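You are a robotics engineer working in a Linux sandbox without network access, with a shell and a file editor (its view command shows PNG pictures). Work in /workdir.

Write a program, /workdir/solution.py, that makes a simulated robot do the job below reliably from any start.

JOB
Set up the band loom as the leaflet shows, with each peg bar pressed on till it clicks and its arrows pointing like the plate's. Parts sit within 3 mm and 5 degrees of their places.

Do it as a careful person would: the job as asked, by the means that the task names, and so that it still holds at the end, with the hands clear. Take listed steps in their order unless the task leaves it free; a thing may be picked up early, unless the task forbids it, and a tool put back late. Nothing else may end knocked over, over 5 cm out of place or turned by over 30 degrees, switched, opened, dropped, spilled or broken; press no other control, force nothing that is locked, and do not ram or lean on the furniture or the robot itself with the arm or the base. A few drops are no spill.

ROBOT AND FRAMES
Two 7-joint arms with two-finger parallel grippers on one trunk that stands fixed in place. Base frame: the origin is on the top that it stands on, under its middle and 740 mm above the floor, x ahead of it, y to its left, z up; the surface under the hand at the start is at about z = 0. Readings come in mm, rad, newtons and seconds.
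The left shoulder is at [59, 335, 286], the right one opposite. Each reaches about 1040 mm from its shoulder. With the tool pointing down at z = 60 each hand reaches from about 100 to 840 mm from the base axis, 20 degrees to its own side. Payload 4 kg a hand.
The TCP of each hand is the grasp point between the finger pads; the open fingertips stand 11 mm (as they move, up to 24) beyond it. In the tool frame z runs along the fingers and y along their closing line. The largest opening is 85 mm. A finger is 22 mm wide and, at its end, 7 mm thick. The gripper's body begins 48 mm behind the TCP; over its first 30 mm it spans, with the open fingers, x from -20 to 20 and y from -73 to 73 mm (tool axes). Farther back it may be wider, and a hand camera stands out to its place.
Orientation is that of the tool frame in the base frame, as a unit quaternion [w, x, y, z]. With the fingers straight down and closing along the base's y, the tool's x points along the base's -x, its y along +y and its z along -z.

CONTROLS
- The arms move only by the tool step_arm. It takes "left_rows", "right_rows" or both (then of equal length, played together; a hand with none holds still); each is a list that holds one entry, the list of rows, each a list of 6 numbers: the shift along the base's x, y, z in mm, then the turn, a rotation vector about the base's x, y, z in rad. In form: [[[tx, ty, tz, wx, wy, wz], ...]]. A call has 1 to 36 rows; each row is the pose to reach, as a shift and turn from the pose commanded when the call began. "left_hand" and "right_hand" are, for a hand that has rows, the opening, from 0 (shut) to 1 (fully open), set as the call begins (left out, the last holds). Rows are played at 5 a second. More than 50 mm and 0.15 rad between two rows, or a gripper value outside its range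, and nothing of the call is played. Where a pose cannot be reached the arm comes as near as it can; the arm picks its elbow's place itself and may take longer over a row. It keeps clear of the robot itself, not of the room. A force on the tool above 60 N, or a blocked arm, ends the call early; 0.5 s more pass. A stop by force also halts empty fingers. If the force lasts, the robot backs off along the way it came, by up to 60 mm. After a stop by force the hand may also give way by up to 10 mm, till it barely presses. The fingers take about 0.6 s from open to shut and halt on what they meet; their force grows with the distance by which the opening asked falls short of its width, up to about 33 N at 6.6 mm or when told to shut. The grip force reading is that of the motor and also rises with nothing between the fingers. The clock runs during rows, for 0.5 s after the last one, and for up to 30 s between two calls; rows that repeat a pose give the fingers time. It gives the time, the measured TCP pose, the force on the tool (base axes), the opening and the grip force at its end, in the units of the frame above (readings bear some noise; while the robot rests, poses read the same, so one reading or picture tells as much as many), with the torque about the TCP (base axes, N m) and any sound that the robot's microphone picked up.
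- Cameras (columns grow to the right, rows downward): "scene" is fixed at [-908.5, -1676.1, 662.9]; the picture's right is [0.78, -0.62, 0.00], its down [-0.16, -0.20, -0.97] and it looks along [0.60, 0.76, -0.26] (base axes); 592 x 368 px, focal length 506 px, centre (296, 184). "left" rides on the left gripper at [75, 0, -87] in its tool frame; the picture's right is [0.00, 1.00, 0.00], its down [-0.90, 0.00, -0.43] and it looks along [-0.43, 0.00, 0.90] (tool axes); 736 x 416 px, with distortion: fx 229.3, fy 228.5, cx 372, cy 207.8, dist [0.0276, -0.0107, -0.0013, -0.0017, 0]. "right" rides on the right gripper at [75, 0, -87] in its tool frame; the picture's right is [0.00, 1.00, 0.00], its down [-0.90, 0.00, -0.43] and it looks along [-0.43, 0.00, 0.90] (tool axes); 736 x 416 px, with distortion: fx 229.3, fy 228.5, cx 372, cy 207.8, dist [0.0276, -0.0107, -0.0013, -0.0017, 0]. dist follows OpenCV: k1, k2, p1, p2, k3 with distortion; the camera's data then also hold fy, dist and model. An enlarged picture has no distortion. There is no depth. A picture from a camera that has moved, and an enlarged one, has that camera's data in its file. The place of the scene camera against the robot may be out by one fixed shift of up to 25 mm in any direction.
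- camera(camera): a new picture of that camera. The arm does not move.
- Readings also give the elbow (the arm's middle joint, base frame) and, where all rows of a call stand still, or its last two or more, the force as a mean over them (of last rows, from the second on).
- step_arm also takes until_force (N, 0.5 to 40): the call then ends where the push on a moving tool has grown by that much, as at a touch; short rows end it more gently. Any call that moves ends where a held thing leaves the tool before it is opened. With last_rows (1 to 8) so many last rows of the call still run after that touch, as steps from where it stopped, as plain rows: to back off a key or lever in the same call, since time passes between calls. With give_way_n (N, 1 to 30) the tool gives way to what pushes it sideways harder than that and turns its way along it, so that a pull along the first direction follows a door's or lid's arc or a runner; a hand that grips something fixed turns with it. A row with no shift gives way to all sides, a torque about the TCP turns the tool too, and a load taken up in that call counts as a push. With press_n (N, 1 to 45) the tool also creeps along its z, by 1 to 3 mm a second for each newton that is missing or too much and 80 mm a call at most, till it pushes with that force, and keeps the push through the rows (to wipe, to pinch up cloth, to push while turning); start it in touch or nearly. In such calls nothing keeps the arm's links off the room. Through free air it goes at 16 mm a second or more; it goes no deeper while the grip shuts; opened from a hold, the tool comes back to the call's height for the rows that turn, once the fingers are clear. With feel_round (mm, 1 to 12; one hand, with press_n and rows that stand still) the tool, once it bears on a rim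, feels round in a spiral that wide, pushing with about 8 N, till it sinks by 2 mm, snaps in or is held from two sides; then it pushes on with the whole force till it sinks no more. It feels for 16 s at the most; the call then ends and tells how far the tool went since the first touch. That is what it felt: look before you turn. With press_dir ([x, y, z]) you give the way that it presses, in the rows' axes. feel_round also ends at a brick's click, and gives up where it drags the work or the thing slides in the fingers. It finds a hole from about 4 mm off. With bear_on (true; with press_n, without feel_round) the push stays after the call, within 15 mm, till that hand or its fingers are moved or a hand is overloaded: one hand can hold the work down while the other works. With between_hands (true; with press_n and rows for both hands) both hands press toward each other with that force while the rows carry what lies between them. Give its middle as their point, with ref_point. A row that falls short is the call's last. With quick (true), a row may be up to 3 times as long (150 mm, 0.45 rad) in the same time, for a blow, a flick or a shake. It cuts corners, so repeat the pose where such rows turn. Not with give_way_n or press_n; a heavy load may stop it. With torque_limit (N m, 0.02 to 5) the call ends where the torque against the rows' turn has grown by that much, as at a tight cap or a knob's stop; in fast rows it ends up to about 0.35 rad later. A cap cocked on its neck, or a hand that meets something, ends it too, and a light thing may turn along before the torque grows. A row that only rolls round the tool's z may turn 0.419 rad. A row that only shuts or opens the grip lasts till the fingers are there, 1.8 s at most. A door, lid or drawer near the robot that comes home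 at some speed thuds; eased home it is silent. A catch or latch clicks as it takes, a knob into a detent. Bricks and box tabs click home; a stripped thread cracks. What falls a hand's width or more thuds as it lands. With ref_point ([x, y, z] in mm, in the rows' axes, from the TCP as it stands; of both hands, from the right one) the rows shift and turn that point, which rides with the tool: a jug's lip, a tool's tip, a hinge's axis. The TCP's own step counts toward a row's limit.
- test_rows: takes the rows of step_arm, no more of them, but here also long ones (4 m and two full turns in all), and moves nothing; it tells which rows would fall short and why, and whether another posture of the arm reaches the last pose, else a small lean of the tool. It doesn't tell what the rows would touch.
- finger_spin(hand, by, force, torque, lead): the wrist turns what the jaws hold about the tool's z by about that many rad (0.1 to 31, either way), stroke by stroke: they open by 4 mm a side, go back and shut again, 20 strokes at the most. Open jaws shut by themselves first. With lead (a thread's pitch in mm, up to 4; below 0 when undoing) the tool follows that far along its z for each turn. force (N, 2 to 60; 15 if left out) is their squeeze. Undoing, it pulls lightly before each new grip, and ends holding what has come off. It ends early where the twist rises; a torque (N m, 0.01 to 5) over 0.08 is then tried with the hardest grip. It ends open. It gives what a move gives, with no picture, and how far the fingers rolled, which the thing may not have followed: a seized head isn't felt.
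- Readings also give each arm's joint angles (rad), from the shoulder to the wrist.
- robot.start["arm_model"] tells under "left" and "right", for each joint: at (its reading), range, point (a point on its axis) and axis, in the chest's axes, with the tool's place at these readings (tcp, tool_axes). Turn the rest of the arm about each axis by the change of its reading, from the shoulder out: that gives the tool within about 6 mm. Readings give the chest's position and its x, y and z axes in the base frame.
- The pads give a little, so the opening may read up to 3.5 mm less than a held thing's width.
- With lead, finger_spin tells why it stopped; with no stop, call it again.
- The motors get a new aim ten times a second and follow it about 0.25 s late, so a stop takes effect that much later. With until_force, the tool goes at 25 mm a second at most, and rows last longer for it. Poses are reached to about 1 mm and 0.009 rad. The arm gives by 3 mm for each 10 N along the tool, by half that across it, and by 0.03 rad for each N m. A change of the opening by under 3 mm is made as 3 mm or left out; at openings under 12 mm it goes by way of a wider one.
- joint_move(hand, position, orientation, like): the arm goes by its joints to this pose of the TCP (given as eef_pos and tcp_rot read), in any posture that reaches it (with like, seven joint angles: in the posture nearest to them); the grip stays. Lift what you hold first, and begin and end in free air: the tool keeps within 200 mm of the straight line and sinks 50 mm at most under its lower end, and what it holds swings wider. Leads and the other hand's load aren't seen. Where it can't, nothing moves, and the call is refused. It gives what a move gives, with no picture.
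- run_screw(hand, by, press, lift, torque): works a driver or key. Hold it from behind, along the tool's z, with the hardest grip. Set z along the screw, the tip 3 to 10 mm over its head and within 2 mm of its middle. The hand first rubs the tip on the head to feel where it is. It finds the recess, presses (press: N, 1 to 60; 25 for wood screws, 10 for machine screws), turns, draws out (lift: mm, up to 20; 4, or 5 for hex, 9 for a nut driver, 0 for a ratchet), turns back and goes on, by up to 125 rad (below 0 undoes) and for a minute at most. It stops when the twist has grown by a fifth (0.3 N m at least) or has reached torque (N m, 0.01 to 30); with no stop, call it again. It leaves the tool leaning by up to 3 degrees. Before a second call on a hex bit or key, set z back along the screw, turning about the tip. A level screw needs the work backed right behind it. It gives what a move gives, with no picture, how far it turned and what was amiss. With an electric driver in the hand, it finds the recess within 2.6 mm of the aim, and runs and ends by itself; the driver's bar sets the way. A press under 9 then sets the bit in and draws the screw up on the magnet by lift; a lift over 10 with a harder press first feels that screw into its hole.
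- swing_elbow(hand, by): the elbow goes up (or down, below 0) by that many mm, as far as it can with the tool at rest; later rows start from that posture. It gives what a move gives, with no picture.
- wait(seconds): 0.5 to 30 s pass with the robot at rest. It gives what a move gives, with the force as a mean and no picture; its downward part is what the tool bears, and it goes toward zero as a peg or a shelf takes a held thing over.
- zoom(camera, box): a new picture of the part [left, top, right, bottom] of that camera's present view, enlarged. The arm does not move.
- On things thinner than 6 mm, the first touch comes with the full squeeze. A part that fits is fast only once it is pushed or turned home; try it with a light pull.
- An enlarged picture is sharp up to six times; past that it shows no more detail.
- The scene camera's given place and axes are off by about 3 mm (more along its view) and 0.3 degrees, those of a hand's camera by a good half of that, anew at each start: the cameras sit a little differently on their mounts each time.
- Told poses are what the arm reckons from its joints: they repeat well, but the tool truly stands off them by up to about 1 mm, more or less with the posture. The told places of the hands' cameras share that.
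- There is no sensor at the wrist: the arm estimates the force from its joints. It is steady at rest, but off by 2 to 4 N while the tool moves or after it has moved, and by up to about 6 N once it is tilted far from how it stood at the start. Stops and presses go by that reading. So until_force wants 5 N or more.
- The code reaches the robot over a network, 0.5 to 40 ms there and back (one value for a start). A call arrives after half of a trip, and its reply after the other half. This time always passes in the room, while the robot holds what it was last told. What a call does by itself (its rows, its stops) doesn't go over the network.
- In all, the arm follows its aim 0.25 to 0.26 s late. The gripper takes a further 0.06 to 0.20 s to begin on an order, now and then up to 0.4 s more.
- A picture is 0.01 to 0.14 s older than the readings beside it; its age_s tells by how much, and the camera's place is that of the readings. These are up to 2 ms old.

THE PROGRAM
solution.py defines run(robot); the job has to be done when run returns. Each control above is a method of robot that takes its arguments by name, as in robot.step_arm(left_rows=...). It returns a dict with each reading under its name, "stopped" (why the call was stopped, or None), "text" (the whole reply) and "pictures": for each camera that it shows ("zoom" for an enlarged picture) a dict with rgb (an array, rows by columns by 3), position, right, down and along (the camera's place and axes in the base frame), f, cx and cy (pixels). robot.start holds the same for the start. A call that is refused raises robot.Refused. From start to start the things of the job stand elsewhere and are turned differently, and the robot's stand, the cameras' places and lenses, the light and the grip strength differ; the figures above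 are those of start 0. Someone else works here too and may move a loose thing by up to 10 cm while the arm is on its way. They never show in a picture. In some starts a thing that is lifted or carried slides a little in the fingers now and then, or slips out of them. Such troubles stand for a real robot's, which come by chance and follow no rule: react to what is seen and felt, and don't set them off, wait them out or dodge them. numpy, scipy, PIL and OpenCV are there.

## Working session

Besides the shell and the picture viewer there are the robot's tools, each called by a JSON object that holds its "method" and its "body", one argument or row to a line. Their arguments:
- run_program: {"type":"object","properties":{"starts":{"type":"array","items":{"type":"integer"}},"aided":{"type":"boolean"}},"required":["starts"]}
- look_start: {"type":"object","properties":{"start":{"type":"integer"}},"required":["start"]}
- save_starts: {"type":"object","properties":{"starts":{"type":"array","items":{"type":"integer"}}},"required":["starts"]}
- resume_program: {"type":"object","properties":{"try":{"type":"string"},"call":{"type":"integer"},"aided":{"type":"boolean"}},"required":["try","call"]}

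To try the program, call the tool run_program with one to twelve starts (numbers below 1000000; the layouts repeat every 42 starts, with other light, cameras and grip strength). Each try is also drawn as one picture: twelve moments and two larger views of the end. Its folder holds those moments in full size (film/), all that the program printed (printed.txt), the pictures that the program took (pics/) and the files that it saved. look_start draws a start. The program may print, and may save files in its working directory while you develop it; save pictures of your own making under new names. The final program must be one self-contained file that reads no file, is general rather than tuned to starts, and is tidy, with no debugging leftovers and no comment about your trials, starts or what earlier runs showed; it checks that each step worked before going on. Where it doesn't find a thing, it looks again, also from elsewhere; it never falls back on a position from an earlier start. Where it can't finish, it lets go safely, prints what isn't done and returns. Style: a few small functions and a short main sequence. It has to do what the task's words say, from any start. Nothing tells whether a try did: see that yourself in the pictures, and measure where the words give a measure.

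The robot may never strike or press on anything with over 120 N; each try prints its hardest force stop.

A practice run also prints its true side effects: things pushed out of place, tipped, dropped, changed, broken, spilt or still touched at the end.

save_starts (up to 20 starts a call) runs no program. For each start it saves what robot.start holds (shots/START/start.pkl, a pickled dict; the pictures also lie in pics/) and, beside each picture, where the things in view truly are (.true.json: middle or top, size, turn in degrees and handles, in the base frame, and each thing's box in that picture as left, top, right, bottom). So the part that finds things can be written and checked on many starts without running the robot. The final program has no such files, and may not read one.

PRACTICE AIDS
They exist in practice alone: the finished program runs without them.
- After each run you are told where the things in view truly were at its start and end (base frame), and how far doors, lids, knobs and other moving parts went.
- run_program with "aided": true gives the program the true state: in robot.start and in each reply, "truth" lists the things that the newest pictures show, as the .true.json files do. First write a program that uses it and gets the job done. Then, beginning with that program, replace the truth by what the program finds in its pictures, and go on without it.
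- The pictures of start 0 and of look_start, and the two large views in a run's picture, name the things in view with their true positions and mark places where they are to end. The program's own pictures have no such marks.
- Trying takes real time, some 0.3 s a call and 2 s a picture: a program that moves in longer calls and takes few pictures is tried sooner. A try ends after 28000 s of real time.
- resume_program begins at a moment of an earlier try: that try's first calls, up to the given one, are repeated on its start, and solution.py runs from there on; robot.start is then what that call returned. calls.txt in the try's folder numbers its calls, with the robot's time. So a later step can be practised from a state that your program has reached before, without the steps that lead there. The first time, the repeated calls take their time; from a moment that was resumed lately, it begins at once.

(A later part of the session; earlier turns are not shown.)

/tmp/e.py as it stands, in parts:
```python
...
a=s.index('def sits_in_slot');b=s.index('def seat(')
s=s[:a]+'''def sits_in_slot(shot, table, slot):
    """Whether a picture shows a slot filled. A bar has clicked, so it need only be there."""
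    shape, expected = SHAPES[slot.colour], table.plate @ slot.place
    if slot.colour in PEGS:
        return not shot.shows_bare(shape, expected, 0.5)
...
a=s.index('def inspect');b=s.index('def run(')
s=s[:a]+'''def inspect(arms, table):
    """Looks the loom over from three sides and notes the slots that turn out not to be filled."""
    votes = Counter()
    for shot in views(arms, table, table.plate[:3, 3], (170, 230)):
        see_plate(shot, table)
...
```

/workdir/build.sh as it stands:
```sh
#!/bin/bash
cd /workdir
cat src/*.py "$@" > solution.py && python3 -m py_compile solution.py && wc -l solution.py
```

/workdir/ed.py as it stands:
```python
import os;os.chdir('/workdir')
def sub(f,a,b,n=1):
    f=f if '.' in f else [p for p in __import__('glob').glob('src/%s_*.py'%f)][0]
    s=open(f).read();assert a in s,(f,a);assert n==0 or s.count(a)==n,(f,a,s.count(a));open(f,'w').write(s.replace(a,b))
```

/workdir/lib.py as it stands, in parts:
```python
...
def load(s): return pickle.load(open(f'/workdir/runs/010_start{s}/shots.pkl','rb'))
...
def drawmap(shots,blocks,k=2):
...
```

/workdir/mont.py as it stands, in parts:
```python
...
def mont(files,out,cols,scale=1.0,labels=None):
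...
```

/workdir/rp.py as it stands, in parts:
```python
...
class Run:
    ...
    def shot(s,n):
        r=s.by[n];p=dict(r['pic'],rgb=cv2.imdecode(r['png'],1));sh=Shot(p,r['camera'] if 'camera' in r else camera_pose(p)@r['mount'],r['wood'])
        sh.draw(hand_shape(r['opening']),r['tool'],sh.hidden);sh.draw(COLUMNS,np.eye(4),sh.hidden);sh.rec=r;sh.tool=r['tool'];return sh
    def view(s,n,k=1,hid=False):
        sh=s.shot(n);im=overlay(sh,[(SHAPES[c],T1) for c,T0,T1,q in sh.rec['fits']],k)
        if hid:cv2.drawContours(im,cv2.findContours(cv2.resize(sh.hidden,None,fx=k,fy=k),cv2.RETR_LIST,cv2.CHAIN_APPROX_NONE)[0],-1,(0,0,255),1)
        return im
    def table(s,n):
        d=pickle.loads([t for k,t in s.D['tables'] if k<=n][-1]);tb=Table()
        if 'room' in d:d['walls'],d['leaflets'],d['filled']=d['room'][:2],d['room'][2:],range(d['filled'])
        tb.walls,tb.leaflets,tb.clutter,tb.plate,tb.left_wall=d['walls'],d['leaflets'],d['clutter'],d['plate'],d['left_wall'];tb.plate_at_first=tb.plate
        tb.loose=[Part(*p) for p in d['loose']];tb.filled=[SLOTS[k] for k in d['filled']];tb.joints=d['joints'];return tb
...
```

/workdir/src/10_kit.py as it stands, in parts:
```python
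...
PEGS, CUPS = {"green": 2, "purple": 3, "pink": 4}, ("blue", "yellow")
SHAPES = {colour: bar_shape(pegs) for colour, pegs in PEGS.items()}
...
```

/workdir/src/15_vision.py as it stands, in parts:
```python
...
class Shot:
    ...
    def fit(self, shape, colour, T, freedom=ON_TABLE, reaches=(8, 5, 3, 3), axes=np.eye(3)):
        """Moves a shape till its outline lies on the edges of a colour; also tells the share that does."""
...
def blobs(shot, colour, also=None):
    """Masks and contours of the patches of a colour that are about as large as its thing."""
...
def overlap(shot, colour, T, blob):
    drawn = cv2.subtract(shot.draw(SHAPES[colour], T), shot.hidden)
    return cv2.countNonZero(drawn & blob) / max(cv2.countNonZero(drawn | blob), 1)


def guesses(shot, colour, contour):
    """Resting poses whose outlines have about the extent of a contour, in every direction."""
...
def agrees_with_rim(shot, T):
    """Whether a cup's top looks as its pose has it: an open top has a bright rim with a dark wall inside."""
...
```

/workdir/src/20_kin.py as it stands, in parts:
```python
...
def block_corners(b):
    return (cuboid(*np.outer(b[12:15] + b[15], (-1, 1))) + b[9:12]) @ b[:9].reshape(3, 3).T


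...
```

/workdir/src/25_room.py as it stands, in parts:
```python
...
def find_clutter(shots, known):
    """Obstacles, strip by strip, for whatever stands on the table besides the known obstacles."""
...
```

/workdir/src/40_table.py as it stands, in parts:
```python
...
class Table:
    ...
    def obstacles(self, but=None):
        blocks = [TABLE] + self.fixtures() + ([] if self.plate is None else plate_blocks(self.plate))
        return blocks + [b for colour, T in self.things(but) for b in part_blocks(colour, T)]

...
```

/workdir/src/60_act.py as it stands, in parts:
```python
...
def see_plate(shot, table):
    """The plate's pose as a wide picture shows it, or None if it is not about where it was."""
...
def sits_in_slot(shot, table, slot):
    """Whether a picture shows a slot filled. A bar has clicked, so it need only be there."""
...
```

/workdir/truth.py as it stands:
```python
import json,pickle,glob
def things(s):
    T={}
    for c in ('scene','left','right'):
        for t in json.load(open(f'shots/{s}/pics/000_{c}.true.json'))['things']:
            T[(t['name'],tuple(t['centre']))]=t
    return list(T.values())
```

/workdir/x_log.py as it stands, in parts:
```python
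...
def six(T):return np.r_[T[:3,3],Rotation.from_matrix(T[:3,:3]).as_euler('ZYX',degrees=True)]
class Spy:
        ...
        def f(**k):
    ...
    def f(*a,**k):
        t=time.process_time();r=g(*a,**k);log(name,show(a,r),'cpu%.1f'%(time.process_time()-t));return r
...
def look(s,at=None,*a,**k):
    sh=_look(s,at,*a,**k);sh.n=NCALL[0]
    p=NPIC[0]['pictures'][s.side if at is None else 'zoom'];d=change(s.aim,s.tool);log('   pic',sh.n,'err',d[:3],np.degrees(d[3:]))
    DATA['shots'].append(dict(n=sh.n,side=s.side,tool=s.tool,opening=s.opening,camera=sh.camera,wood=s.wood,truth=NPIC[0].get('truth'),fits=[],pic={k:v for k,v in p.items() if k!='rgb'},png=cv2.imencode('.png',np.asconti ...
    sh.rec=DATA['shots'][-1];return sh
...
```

```bash
cd /workdir; grep -n 'yellow' runs/025_start63/log.txt | cut -c1-200 | head; cat > t.py <<'E'
from rp import *
from sim import Fake
R=Run('025_start63');tb=R.table(9999)
S=[R.shot(r['n']) for r in R.D['shots'][:30] if 'dist' in r['pic']]
im=drawmap(S,tb.walls+tb.leaflets+tb.clutter);cv2.imwrite('v/a.png',im)
print([block_corners(b).round()[[0,-1]].tolist() for b in tb.walls+tb.leaflets])
n=[r for r in R.D['shots'] if any(f[0]=='yellow' for f in r['fits'])];print([(r['n'],[six(f[1]).round().tolist() for f in r['fits'] if f[0]=='yellow']) for r in n])
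mont([R.view(r['n'],1,True) for r in n[:2]],'v/b.png',2,1,[r['n'] for r in n[:2]])
E
tail -5 sim.py; python3 t.py
```

```text
10:   note 6 [('yellow', [638.0, 264.0], 0.94, 'new')] 
25:   fit 14 yellow d [0. 0. 0. 0. 0. 0.] agr0.00
1186:== SHIFT yellow left [625. 263.  22. -77. -90. -98.] -> [395. 131.  22. -47. -90. -98.] tool [618. 262.  25.   6. -13. 180.] cost10.2 filled 17 cpu38
1192:   note 557 [('yellow', [649.0, 264.0], 0.99, [28.7, 179.9])] 
if __name__=='__main__':
    from multiprocessing import Pool
    L=[int(a) for a in sys.argv[1:]] or range(42)
    with Pool(min(len(L),os.cpu_count())) as P:
        for r in P.imap(simulate,L):print(r,flush=True)
[[[-3000.0, 495.0, -2000.0], [3000.0, 1495.0, 2000.0]], [[745.0, -3000.0, -2000.0], [1745.0, 3000.0, 2000.0]], [[513.0, -1043.0, -43.0], [871.0, -597.0, 177.0]], [[512.0, -273.0, -43.0], [871.0, 173.0, 177.0]]]
[(6, [[625.0, 263.0, 22.0, -77.0, -90.0, -98.0]]), (14, [[251.0, -684.0, 25.0, -10.0, 0.0, 180.0]]), (557, [[644.0, 264.0, -0.0, 6.0, 0.0, -0.0]])]
```

View /workdir/v/a.png

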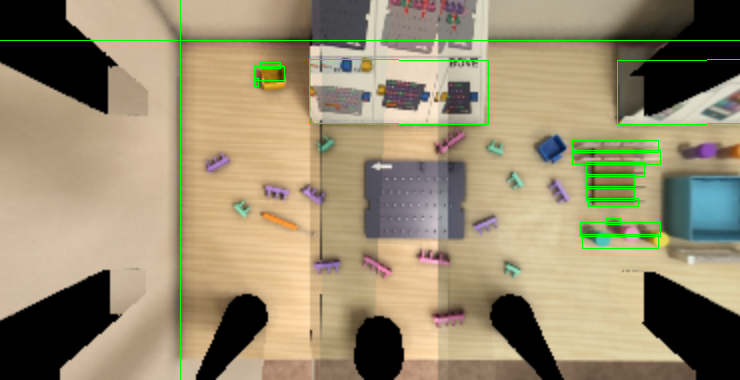

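View /workdir/v/b.png

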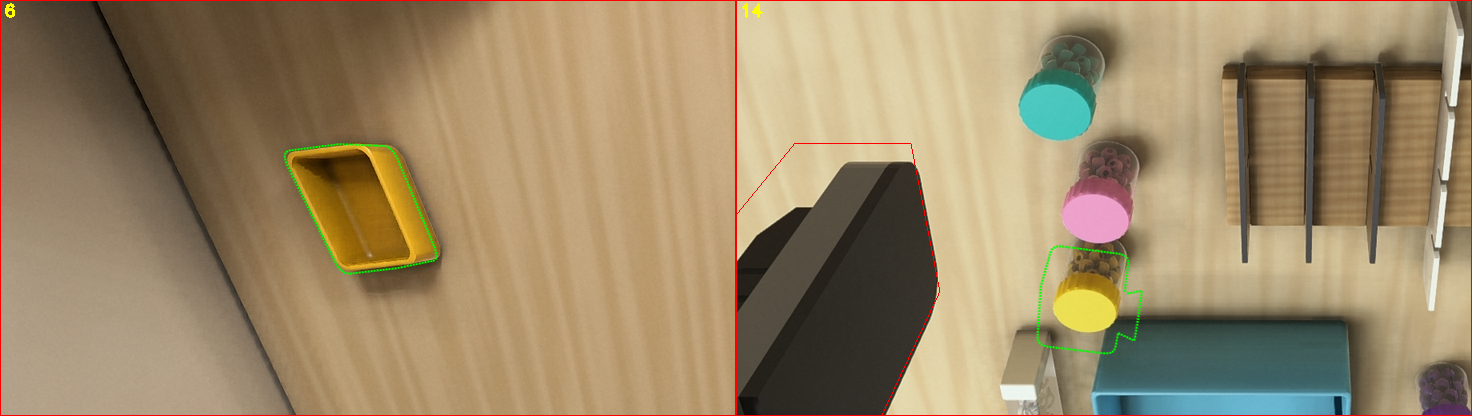

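```bash
cd /workdir; cat > t.py <<'E'
from rp import *
R=Run('025_start63');sh=R.shot(6)
for blob,c in blobs(sh,'yellow'):
    for T in guesses(sh,'yellow',c):
        F,a=sh.fit(SHAPES['yellow'],'yellow',T,reaches=(8,5,3));print(six(F).round(),round(a,2),round(overlap(sh,'yellow',F,blob),3),agrees_with_rim(sh,F))
for d in sorted(glob.glob('runs/0[12]*/data.pkl')):
    if d[5:8]<'018':continue
    D=pickle.load(open(d,'rb'))
    if not D['tables']:continue
    t=pickle.loads(D['tables'][0][1]);py=t['plate'][1,3]
    near=[b for b in t['clutter'] if block_corners(b)[:,1].mean()>py-400]
    wrong=[(p[0],six(p[1]).round().tolist()) for p in t['loose'] if p[0] in CUPS and p[1][2,2]<.9]
    if near or wrong:print(d[5:16],round(py),[(block_corners(b)[:,:2].mean(0).round().tolist(),(b[12:14]*2).tolist()) for b in near][:4],wrong)
E
python3 t.py; cat t_cup.py | head -30
```

```text
[ 642.  264.   25. -174.   -0. -180.] 0.94 0.919 False
[625. 263.  22. -77. -90. -98.] 0.78 0.936 True
[641. 264.   0.   6.   0.  -0.] 0.96 0.933 True
[650. 265.  22.   6. -90.   0.] 0.5 0.883 True
[617. 267.  27. -85.   0. -90.] 0.46 0.828 True
[618. 258.  27.  96.   0.  90.] 0.42 0.854 True
[643. 260.  27.  96.   0. -90.] 0.44 0.858 True
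[642. 269.  27. -84.  -0.  90.] 0.42 0.839 True
[ 642.  264.    0. -174.    0.    0.] 0.96 0.872 True
[642. 264.  25.   6.   0. 180.] 0.68 0.874 False
[637. 268.  25. -84.  -0. 180.] 0.61 0.779 True
[ 642.  264.   -0. -103.   -0.   -0.] 0.22 0.794 False
021_start39 350 [] [('blue', [196.0, 194.0, -5.0, 135.0, -16.0, 54.0])]
022_start22 -45 [([545.0, -375.0], [20.0, 10.0]), ([570.0, -345.0], [20.0, 70.0])] [('blue', [526.0, -338.0, 27.0, -91.0, -0.0, -90.0])]
023_start23 136 [([578.0, -148.0], [15.0, 15.0]), ([602.0, -152.0], [25.0, 25.0]), ([632.0, -155.0], [25.0, 30.0]), ([662.0, -155.0], [25.0, 30.0])] []
024_start32 -60 [([585.0, 150.0], [0.0, 0.0]), ([602.0, 155.0], [25.0, 10.0]), ([632.0, 160.0], [25.0, 20.0]), ([662.0, 160.0], [25.0, 20.0])] []
024_start34 -99 [([522.0, 155.0], [5.0, 0.0]), ([542.0, 162.0], [25.0, 15.0]), ([572.0, 165.0], [25.0, 20.0]), ([602.0, 165.0], [25.0, 20.0])] []
024_start41 46 [([575.0, -142.0], [20.0, 15.0]), ([602.0, -150.0], [25.0, 30.0]), ([632.0, -152.0], [25.0, 35.0]), ([662.0, -152.0], [25.0, 35.0])] []
025_start34 -99 [([522.0, 155.0], [5.0, 0.0]), ([542.0, 162.0], [25.0, 15.0]), ([572.0, 165.0], [25.0, 20.0]), ([602.0, 165.0], [25.0, 20.0])] []
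025_start45 -121 [([585.0, 135.0], [0.0, 0.0]), ([602.0, 148.0], [25.0, 25.0]), ([632.0, 152.0], [25.0, 35.0]), ([662.0, 152.0], [25.0, 35.0])] []
025_start50 101 [([585.0, -142.0], [0.0, 15.0]), ([602.0, -148.0], [25.0, 25.0]), ([632.0, -150.0], [25.0, 30.0]), ([662.0, -150.0], [25.0, 30.0])] []
025_start51 51 [([608.0, -152.0], [15.0, 5.0]), ([632.0, -158.0], [25.0, 15.0]), ([662.0, -158.0], [25.0, 15.0]), ([692.0, -158.0], [25.0, 15.0])] []
025_start63 -91 [([640.0, 305.0], [10.0, 0.0]), ([662.0, 272.0], [25.0, 65.0]), ([682.0, 270.0], [5.0, 40.0])] [('yellow', [625.0, 263.0, 22.0, -77.0, -90.0, -98.0])]
from rp import *
import sys
res=[];t0=time.process_time()
for d in sorted(sum([glob.glob('runs/%s*'%a) for a in sys.argv[1:]],[])):
    R=Run.__new__(Run);R.D=pickle.load(open(d+'/data.pkl','rb'));R.by={r['n']:r for r in R.D['shots']}
    for n,r in R.by.items():
        cs={c for c,T0,T1,q in r['fits'] if c in CUPS and np.array_equal(T0,T1)}
        if not cs:continue
        sh=R.shot(n);border=cv2.dilate(sh.hidden,np.ones((5,5)))
        for c in cs:
            F=[identify(sh,c,*b) for also in {None,LOOK_ALIKE.get(c)} for b in blobs(sh,c,also) if not (b[0]&border).any()]
            p=max(F,key=lambda p:p.score,default=None)
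            if p is None or p.score<.72:print(d[5:],n,c,'LOST',p and p.score);continue
            t=min([t for t in r['truth'] if t['name']==TN[c]],key=lambda t:norm(t['centre']-p.centre),default=None)
            if t is None:continue
            tilt=np.degrees(np.arccos(np.clip(p.pose[2,2],-1,1)));e=norm(t['centre']-p.centre)
            res.append((p.grain,e,p.score))
            if abs(tilt-t.get('tilt',0))>10 or e>4 or tilt>10:print(d[5:],n,c,'g%.2f'%p.grain,'tilt',round(tilt),t.get('tilt'),'err%.1f'%e,'s%.2f'%p.score)
print(len(res),np.percentile(res,(5,50,95),axis=0),time.process_time()-t0)<sys>:0: UserWarning: Gimbal lock detected. Setting third angle to zero since it is not possible to uniquely determine all angles.
```

```bash
cd /workdir; python3 - <<'E'
from ed import sub
sub('15','''    best, agreed = max(fits, key=lambda fit: overlap(shot, colour, fit[0], blob))
''','''    best, agreed = max(fits, key=lambda fit: overlap(shot, colour, fit[0], blob) + 0.1 * fit[1] * (colour in CUPS))
''')
sub('25','index[away > 28]','index[away > 40]')
E
python3 t_cup.py 021 022 023 024_start2 025_start6 2>&1 | tail -32; cat > t.py <<'E'
from rp import *
ims=[]
for name in ['024_start41','025_start34','025_start45','025_start63']:
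    R=Run(name);tb=R.table(R.D['tables'][0][0])
    S=[R.shot(r['n']) for r in R.D['shots'] if 'dist' in r['pic'] and r['n']<=R.D['tables'][0][0]]
    old=tb.clutter;tb.clutter=[];new=find_clutter(S,tb.obstacles()[1:]);print(len(old),len(new))
    ims+=[drawmap(S,tb.leaflets+old),drawmap(S,tb.leaflets+new)]
mont(ims,'v/a.png',2,1,range(8))
E
python3 t.py
```

```text
023_start25 16 yellow LOST 0.21165425704111362
023_start25 23 yellow LOST 0.22211034624473439
023_start26 10 blue LOST 0.1909438775510204
023_start26 11 blue LOST 0.1901485201410407
023_start26 14 blue LOST 0.19040307101727447
023_start26 16 yellow LOST 0.21318088663574586
023_start26 22 yellow LOST 0.23897104510997888
023_start26 26 yellow LOST 0.21196831915517747
023_start27 12 blue LOST 0.20042283298097252
023_start27 15 blue LOST 0.20310471351961612
023_start27 17 yellow LOST 0.21361621279290688
023_start27 22 blue LOST 0.19904464807954766
023_start27 23 blue LOST 0.1988686360779384
024_start28 11 blue LOST 0.18468295979276944
024_start28 13 blue LOST 0.1849903784477229
024_start28 15 yellow LOST 0.20887241926945474
024_start28 18 yellow LOST 0.09409395973154362
024_start28 20 blue LOST 0.1850231656071544
024_start28 22 yellow LOST 0.2105459636024265
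024_start28 23 blue g0.70 tilt 0 0 err4.4 s0.91
024_start29 12 blue LOST 0.19470265710670603
024_start29 15 blue LOST 0.19339439356092145
024_start29 16 blue LOST 0.19400544959128066
024_start29 26 yellow LOST 0.21198509416859704
024_start29 30 yellow LOST 0.21156069364161847
025_start62 14 yellow LOST 0.21108495613096512
025_start62 16 yellow LOST 0.09526126507298498
025_start63 12 blue LOST 0.1903562885559612
025_start63 14 yellow LOST 0.22162102473498232
208 [[0.34 0.44 0.87]
 [0.4  0.96 0.94]
 [0.67 2.32 0.97]] 27.501153856
24 21
20 13
17 17
12 9
```

View /workdir/v/a.png

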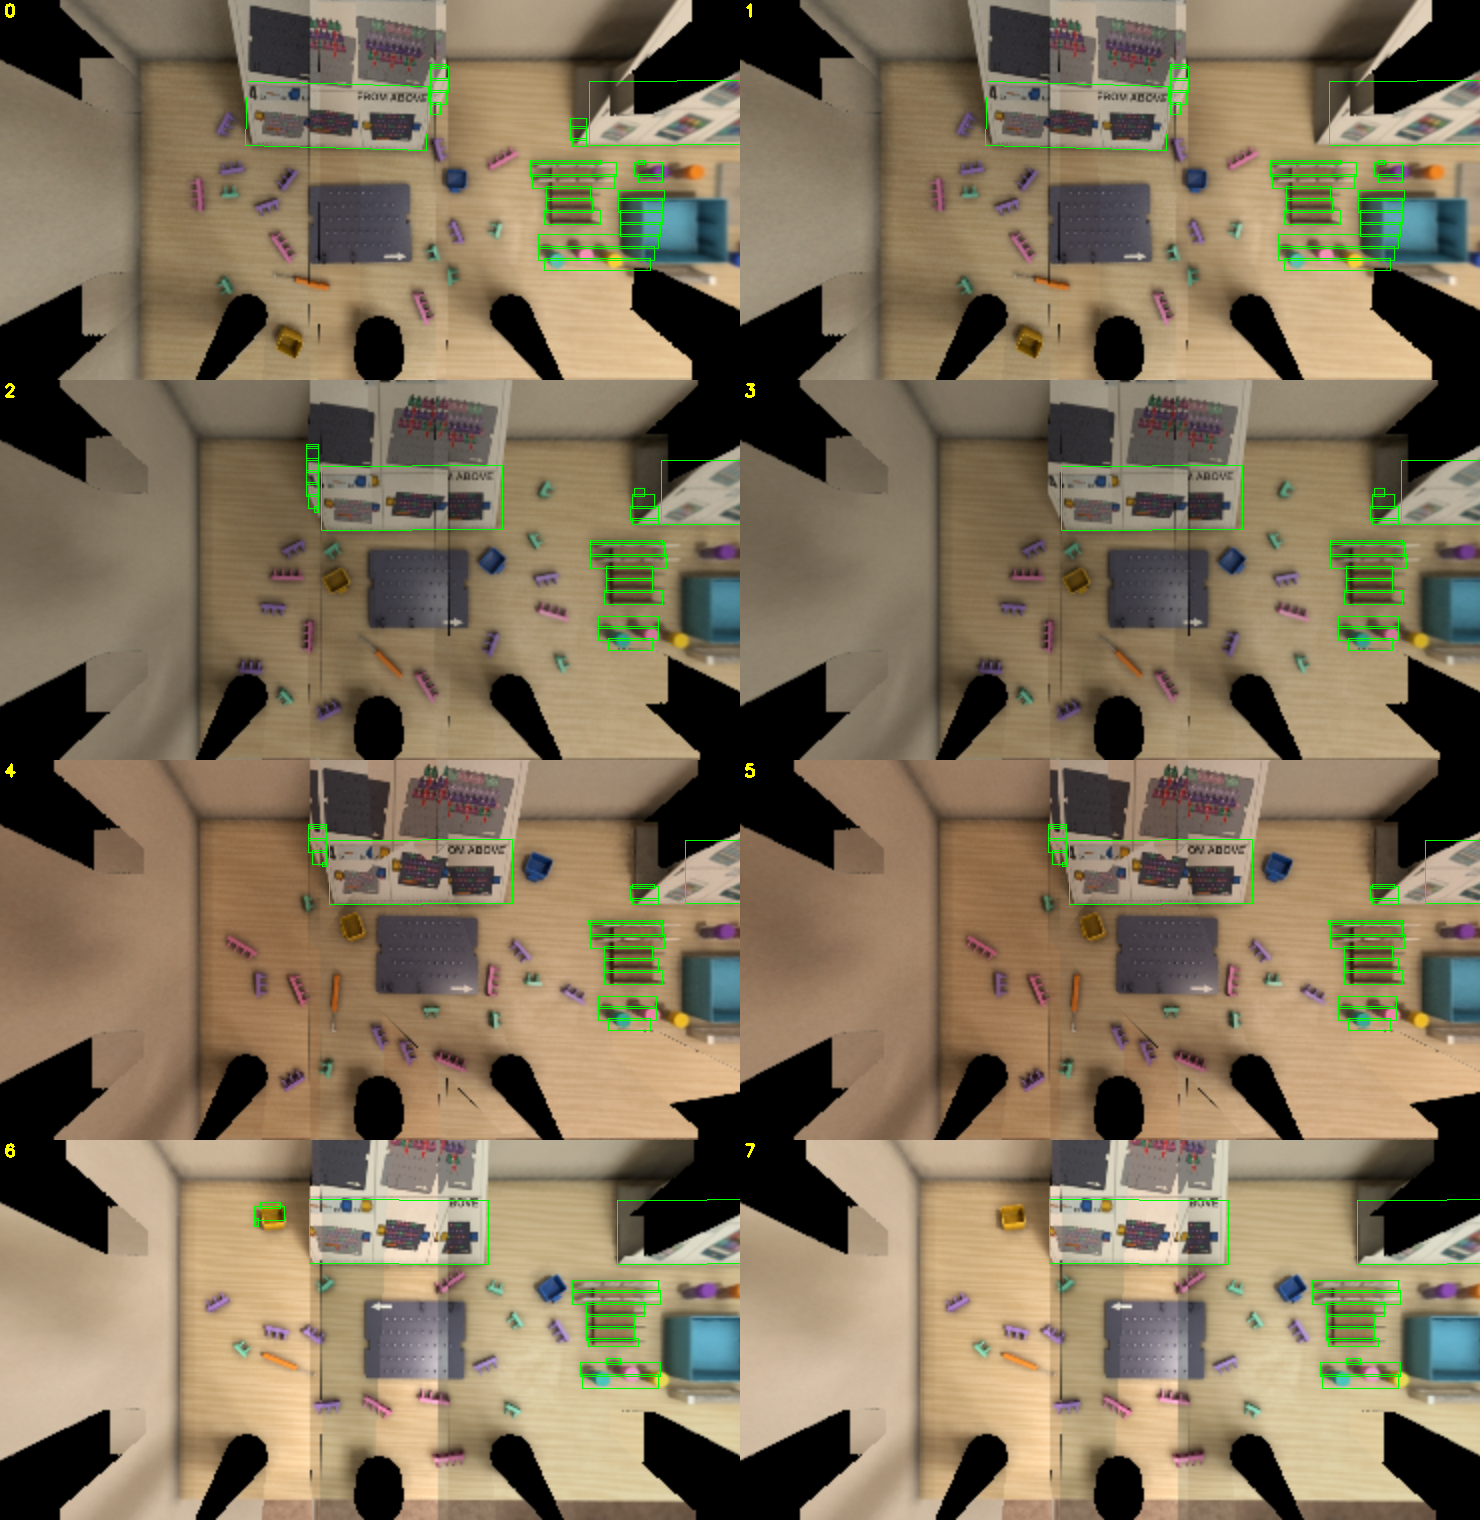

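```bash
cd /workdir; python3 t_cup.py 021 022 025 2>&1 | grep -v 'LOST 0.[012]' | tail -30; for s in 46 51 57 62; do grep -B16 'SETBACK the grip missed' runs/025_start$s/log.txt | grep '^  #\|note' | cut -c1-150;  grep -A22 'SETBACK the grip missed' runs/025_start$s/log.txt | grep 'note' | head -2| cut -c1-150; echo; done
```

```text
022_start18 385 yellow g0.35 tilt 90 90 err0.1 s0.96
022_start19 193 blue LOST 0.537823275862069
022_start19 195 blue LOST 0.5394869706840391
022_start19 207 blue g0.33 tilt 180 180 err0.9 s0.92
022_start19 218 blue g0.35 tilt 90 90 err0.3 s0.94
022_start19 247 blue g0.53 tilt 180 180 err0.9 s0.91
022_start19 249 blue g0.33 tilt 180 180 err0.5 s0.90
022_start19 269 blue g0.56 tilt 90 90 err1.5 s0.80
022_start19 271 blue g0.40 tilt 90 90 err0.3 s0.89
022_start19 299 blue g0.51 tilt 180 177 err2.7 s0.88
022_start19 301 blue g0.37 tilt 180 177 err1.8 s0.89
022_start19 303 blue g0.35 tilt 180 177 err1.9 s0.89
022_start19 314 blue g0.33 tilt 180 180 err0.7 s0.86
022_start19 331 blue g0.55 tilt 180 180 err0.7 s0.96
022_start19 333 blue g0.35 tilt 180 180 err0.7 s0.89
022_start19 344 blue g0.33 tilt 180 180 err0.5 s0.90
022_start19 365 blue g0.54 tilt 90 90 err1.6 s0.87
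022_start19 367 blue g0.40 tilt 90 90 err0.5 s0.90
022_start19 416 yellow g0.63 tilt 180 180 err1.5 s0.95
022_start19 418 yellow g0.38 tilt 180 180 err0.5 s0.97
022_start22 145 yellow g0.56 tilt 180 180 err1.9 s0.93
022_start22 147 yellow g0.34 tilt 180 180 err1.1 s0.92
022_start22 158 yellow g0.32 tilt 180 180 err1.7 s0.94
022_start22 178 yellow g0.54 tilt 90 90 err0.8 s0.97
022_start22 180 yellow g0.40 tilt 90 90 err0.2 s0.97
022_start22 225 yellow g0.51 tilt 0 10 err4.5 s0.94
022_start22 227 yellow LOST 0.5798159078713832
198 [[0.34 0.43 0.88]
 [0.38 0.92 0.94]
 [0.61 2.12 0.97]] 27.673826051
  #422 t616.6 step_ r n15  [ 364.5 -330.3  580.2] F [-0.3 -0.9 -2.2] w 20.0 0.1  
  #423 t623.0 step_ l n29 {'left_hand': 0.84} [327.3 376.   82.5] F [ 0.4 -1.6 -1.2] w 71.6 0.1  
   note 424 [('purple', [330.0, 370.0], 0.93, [0.5, 0.3])] 
  #425 t624.5 step_ l n4  [329.2 371.7  38. ] F [ 1.4  0.3 -0.5] w 71.6 0.0  
  #426 t625.8 step_ l n4 {'until_force': 10} [329.1 370.3  23. ] F [ 0.6  0.4 -0.5] w 71.6 0.1  
  #427 t627.3 step_ l n2 {'left_hand': 0.0} [330.1 370.9  25.2] F [-0.8 -0.5  7. ] w 0.0 29.1  
  #428 t629.3 step_ l n2 {'left_hand': 0.84} [330.  370.8  25.3] F [ 0.3 -1.  -1.6] w 71.2 0.1  
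  #429 t630.9 step_ l n5  [327.4 375.5  83.3] F [ 1.1 -0.5 -0.7] w 71.2 0.0  
   note 436 [('purple', [279.0, 394.0], 0.96, 'new'), ('purple', [342.0, 496.0], 0.95, [1.5, 0.0]), ('orange', [207.0, 365.0], 0.95, [0.2, 0.0])] 
   note 438 [('purple', [597.0, 295.0], 0.95, [1.8, 0.1])] 

  #42 t35.0 step_ l n9 {'left_hand': 0.6} [408.6 258.8  84.8] F [-1.6  1.  -0.7] w 51.2 0.0  
   note 43 [('purple', [417.0, 397.0], 0.95, [1.2, 0.4]), ('purple', [469.0, 221.0], 0.95, [1.0, 0.3]), ('green', [412.0, 278.0], 0.94, [1.4, 0.2])] 
  #44 t36.6 step_ l n4  [410.3 269.1  42.3] F [-2.4  0.1  1.4] w 51.2 0.1  
  #45 t37.8 step_ l n3 {'until_force': 10} [411.1 273.5  27.4] F [-4.1  2.1  0.4] w 51.2 0.1  
  #46 t39.3 step_ l n2 {'left_hand': 0.0} [411.1 273.5  27.5] F [-4.1  2.1  0.2] w 0.0 27.6  
  #47 t40.6 step_ l n2 {'left_hand': 0.6} [411.1 273.5  27.4] F [-4.1  2.1  0.3] w 51.5 0.2  
  #48 t41.9 step_ l n4  [408.2 259.3  85.7] F [-3.1  1.2 -1. ] w 51.5 0.1  
   note 53 [('pink', [305.0, 279.0], 0.95, [0.9, 180.0]), ('green', [379.0, 234.0], 0.93, 'new'), ('purple', [469.0, 221.0], 0.95, [0.0, 0.0])] 
   note 55 [('pink', [305.0, 278.0], 0.95, [1.1, 0.1]), ('green', [379.0, 233.0], 0.94, [1.4, 180.0]), ('purple', [468.0, 221.0], 0.93, [0.5, 0.1])] 

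  #31 t28.5 step_ l n15 {'left_hand': 0.6} [ 268.1 -125.9   85.3] F [ 2.3 -0.3  0.8] w 51.1 0.0  
   note 32 [('green', [287.0, -131.0], 0.94, [1.4, 0.4])] 
  #33 t29.9 step_ l n4  [ 278.7 -128.7   41.7] F [ 1.7 -0.9  1. ] w 51.1 0.0  
  #34 t31.2 step_ l n4 {'until_force': 10} [ 282.9 -130.6   27.2] F [ 0.7 -1.1  0.9] w 51.1 0.1  
  #35 t32.8 step_ l n2 {'left_hand': 0.0} [ 282.5 -130.1   27. ] F [ 1.1 -0.7  1.3] w 0.0 33.9  
  #36 t34.0 step_ l n2 {'left_hand': 0.6} [ 282.5 -130.1   27. ] F [ 1.1 -0.7  1.3] w 51.1 0.1  
  #37 t35.4 step_ l n4  [ 268.4 -125.6   85.7] F [ 0.8 -0.3  0.4] w 51.1 0.1  
   note 43 [('purple', [339.0, -220.0], 0.95, [1.5, 0.2]), ('green', [288.0, -188.0], 0.92, 'new')] 
   note 46 [('green', [287.0, -188.0], 0.95, [1.5, 0.4]), ('purple', [338.0, -221.0], 0.89, [1.3, 0.1])] 

  #203 t290.8 step_ r n17 {'right_hand': 0.35} [255.6 117.8  88. ] F [ 0.5 -0.1 -0.4] w 30.0 0.0  
   note 204 [('purple', [252.0, 117.0], 0.96, [2.7, 0.1])] 
  #205 t292.2 step_ r n4  [253.4 117.9  42.8] F [ 0.8  0.3 -0.1] w 30.0 0.0  
  #206 t293.4 step_ r n3 {'until_force': 10} [253.3 118.1  27.9] F [1.2 1.2 0.9] w 30.0 0.1  
  #207 t294.5 step_ r n2 {'right_hand': 0.0} [253.3 118.1  27.8] F [1.2 1.3 1. ] w 0.0 28.6  
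  #208 t295.8 step_ r n2 {'right_hand': 0.35} [253.3 118.1  27.8] F [1.2 1.2 0.9] w 30.0 0.1  
  #209 t297.3 step_ r n5  [256.2 117.4  87.7] F [0.2 0.9 0.1] w 30.0 0.1  
   note 214 [('purple', [200.0, 102.0], 0.97, 'new'), ('pink', [122.0, 91.0], 0.92, [1.0, 0.0])] 
   note 216 [('purple', [200.0, 102.0], 0.96, [0.5, 0.0]), ('pink', [122.0, 92.0], 0.94, [0.4, 0.0])] 
```

```bash
cd /workdir; grep -B42 'SETBACK the part does not go' runs/025_start57/log.txt | grep -v '   err' | sed 's/  */ /g' | cut -c1-190 | head -19; echo; grep -B34 -A34 'SETBACK the part is not seen' runs/025_start57/log.txt | grep -v '   err\| pic ' | sed 's/  */ /g'| cut -c1-190
```

```text
 note 123 [('green', [381.0, 272.0], 0.95, [3.3, 0.4])] 
 #124 t180.3 step_ r n4 [381. 272.5 42.3] F [0.6 0.4 2.4] w 30.0 0.0 
 #125 t181.6 step_ r n4 {'until_force': 10} [381. 272.8 27.5] F [0. 0.3 1.4] w 30.0 0.0 
 #126 t182.7 step_ r n2 {'right_hand': 0.0} [381.1 273.1 28.2] F [0.3 1.2 3. ] w 15.9 42.9 
 #127 t184.4 step_ r n6 [381.1 272.1 88. ] F [0.4 1.2 0.4] w 15.9 42.9 
 #128 t187.3 step_ r n12 [451.3 -9.3 95.5] F [0.5 1.3 0.8] w 15.9 43.5 
 pic 129 err [ 0.14 0.49 -0.37] [-0.43 -0.32 0.03]
 fit 129 plate d [ 0.11 0.1 -0.28 0.18 -0.05 0.09] agr0.97
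 #130 t188.5 step_ r n3 [451.7 -8.9 66. ] F [0. 1. 0.5] w 15.9 43.2 
 pic 131 err [ 0.31 0.9 -0.09] [-0.32 -0.18 -0.17]
 fit 131 green d [-0.53 -0.18 -0. 0. -0. 0. ] agr1.00
sits_in_hand True cpu0.0
 pic 132 err [ 0.31 0.9 -0.09] [-0.33 -0.18 -0.17]
 fit 132 plate d [-0.3 -0.53 -0.05 -0.01 -0.04 0.05] agr0.96
 #133 t189.7 step_ r n3 [450.3 -9.3 54. ] F [-0.3 1.7 1.5] w 15.9 42.9 
 #134 t191.4 step_ r n7 {'until_force': 8} [450.9 -8.7 46.2] F [-1.2 -0.5 2.6] w 15.9 42.9 stopped in row 6 (right hand): TOUCH 
 #135 t192.9 step_ r n5 {'press_n': 30} [451. -9.2 45.7] F [-8.9 -7.8 30.5] w 15.9 43.0 
 #136 t206.3 step_ r n5 {'press_n': 38, 'feel_round': 3} [438.8 -13.9 39.8] F [-0.8 0. 3.7] w 16.4 42.8 stopped in row 5 (right hand): it sank and bears again, or is held from two sides {'th
 #137 t207.2 step_ r n2 {'right_hand': 0.0} [439.2 -13. 39.7] F [0.7 1.1 1.2] w 16.4 42.8 

 #601 t894.8 step_ l n2 {'left_hand': 0.0} [479.5 269.4 30.5] F [ 1. -0.6 2.3] w 54.0 42.0 
 #602 t896.5 step_ l n6 [479.7 269.5 90.5] F [ 1.6 -0.5 0.2] w 54.0 42.7 
 #603 t897.6 step_ l n3 [382.2 199.2 89.9] F [0.5 0.3 0.9] w 54.0 43.3 
 fit 604 plate d [ 0.43 -0.38 -0.28 -0.03 -0.03 0. ] agr0.86
 #605 t898.8 step_ l n3 [383.3 199. 60. ] F [ 1.5 -0.1 1.1] w 54.0 43.0 
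 fit 606 yellow d [ 0.55 -0.1 -0. -0. 0. 0. ] agr0.89
sits_in_hand True cpu0.0
 fit 607 plate d [ 0.01 0.54 -0.28 -0.03 -0.03 0. ] agr1.00
 #608 t900.8 step_ l n3 [383.8 197.6 47.3] F [ 2.1 -0.9 1.1] w 54.0 42.5 
 #609 t902.3 step_ l n6 {'until_force': 8} [382.9 198.4 39.3] F [ 1.7 -0.3 3.3] w 54.0 42.8 stopped in row 5 (left hand): TOUCH 
 #610 t903.8 step_ l n5 {'press_n': 10} [384.2 197.8 39.1] F [ 0.3 0.4 10. ] w 54.0 43.9 
 #611 t911.1 step_ l n5 {'press_n': 18, 'feel_round': 3} [386.3 200.5 30.3] F [1.9 0. 2.6] w 54.0 42.8 stopped in row 5 (left hand): it sank and bears again, or is held from two sides {'the 
 #612 t912.2 step_ l n2 {'left_hand': 0.68} [386.3 200.5 30.2] F [2.1 0. 1.1] w 57.6 0.0 
 #613 t913.9 step_ l n6 [386.9 200.2 90.1] F [ 1. -0.3 0.6] w 57.6 0.0 
 fit 614 plate d [ 2.27 4.86 -0.02 0.81 -0.02 -0.03] agr0.00
 #615 t915.1 step_ l n2 {'left_hand': 0.8} [386.8 200.2 90.2] F [ 0.9 -0.5 0.6] w 68.8 0.1 
 #616 t915.8 step_ l n1 [384.1 199.3 90. ] F [1.4 0.1 1.4] w 68.8 0.1 
!! SETBACK the part is not seen in its place ['make_move', 'make_move', 'seat']
 #617 t921.4 step_ l n25 [365.5 329.9 579.9] F [ 1.6 -1.3 0.5] w 68.8 0.0 
 #618 t924.2 step_ r n11 {'right_hand': 1.0} [316.7 -0.7 288.5] F [0.1 0.9 1.2] w 84.8 0.0 
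 fit 619 plate d [-1.27 2.8 -0.15 -0.52 0.01 0. ] agr0.69
!! SEARCH {'yellow': 1} [387. 200. 90.]
 #620 t927.8 step_ r n11 [ 365. -330.1 579.4] F [0.4 1. 0.5] w 84.8 0.1 
 #621 t929.9 step_ l n8 {'left_hand': 1.0} [386.7 200.2 279.3] F [ 1.7 -0.3 1.1] w 85.2 0.2 
 note 623 [('yellow', [387.0, 195.0], 0.97, 'new')] 
!! SEARCH end {}
next_move True cpu0.0
== SEAT yellow left [387. 200. 0. -90. -0. 0.] -> [388. 200. 0. -91. 0. 0.] tool [ 387. 200. 31. -90. -0. -180.] cost0.4 filled 17 cpu46
 #624 t931.8 step_ l n5 {'left_hand': 0.8} [386.7 199.9 90.4] F [ 2. -1.7 1.8] w 68.4 0.0 
 note 625 [('yellow', [387.0, 195.0], 0.95, [0.0, 0.0])] 
 #626 t933.2 step_ l n4 [387.2 199.8 45. ] F [ 0.8 -0.8 3.2] w 68.4 0.0 
 #627 t934.3 step_ l n3 {'until_force': 10} [387.2 199.8 30.2] F [ 1.9 -0.8 2. ] w 68.4 0.1 
 #628 t936.1 step_ l n2 {'left_hand': 0.0} [387.1 199.8 30.3] F [ 1.8 -0.8 2.2] w 54.0 42.4 
 #629 t937.8 step_ l n6 [386.7 199.9 90.6] F [ 0.4 -0.2 0.6] w 54.0 42.1 
 #630 t938.5 step_ l n1 [389. 199.9 90.6] F [ 1. -0.9 0.1] w 54.0 42.1 
 fit 631 plate d [ 0.13 -0.97 -0.15 -0.15 -0.01 0.02] agr0.95
 #632 t939.7 step_ l n3 [387.5 199.8 60.2] F [ 1.7 -1.1 1.4] w 54.0 42.5 
```

```bash
cd /workdir; python3 - <<'E'
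from ed import sub
sub('60','''    if see_plate(arm.look(), table) is None or not sits_in_slot(arm.look((table.plate @ slot.place)[:3, 3]), table, slot):
''','''    see_plate(arm.look(), table)
    if not sits_in_slot(arm.look((table.plate @ slot.place)[:3, 3]), table, slot):
''')
E
./build.sh x_log.py
```

```text
1849 solution.py
```

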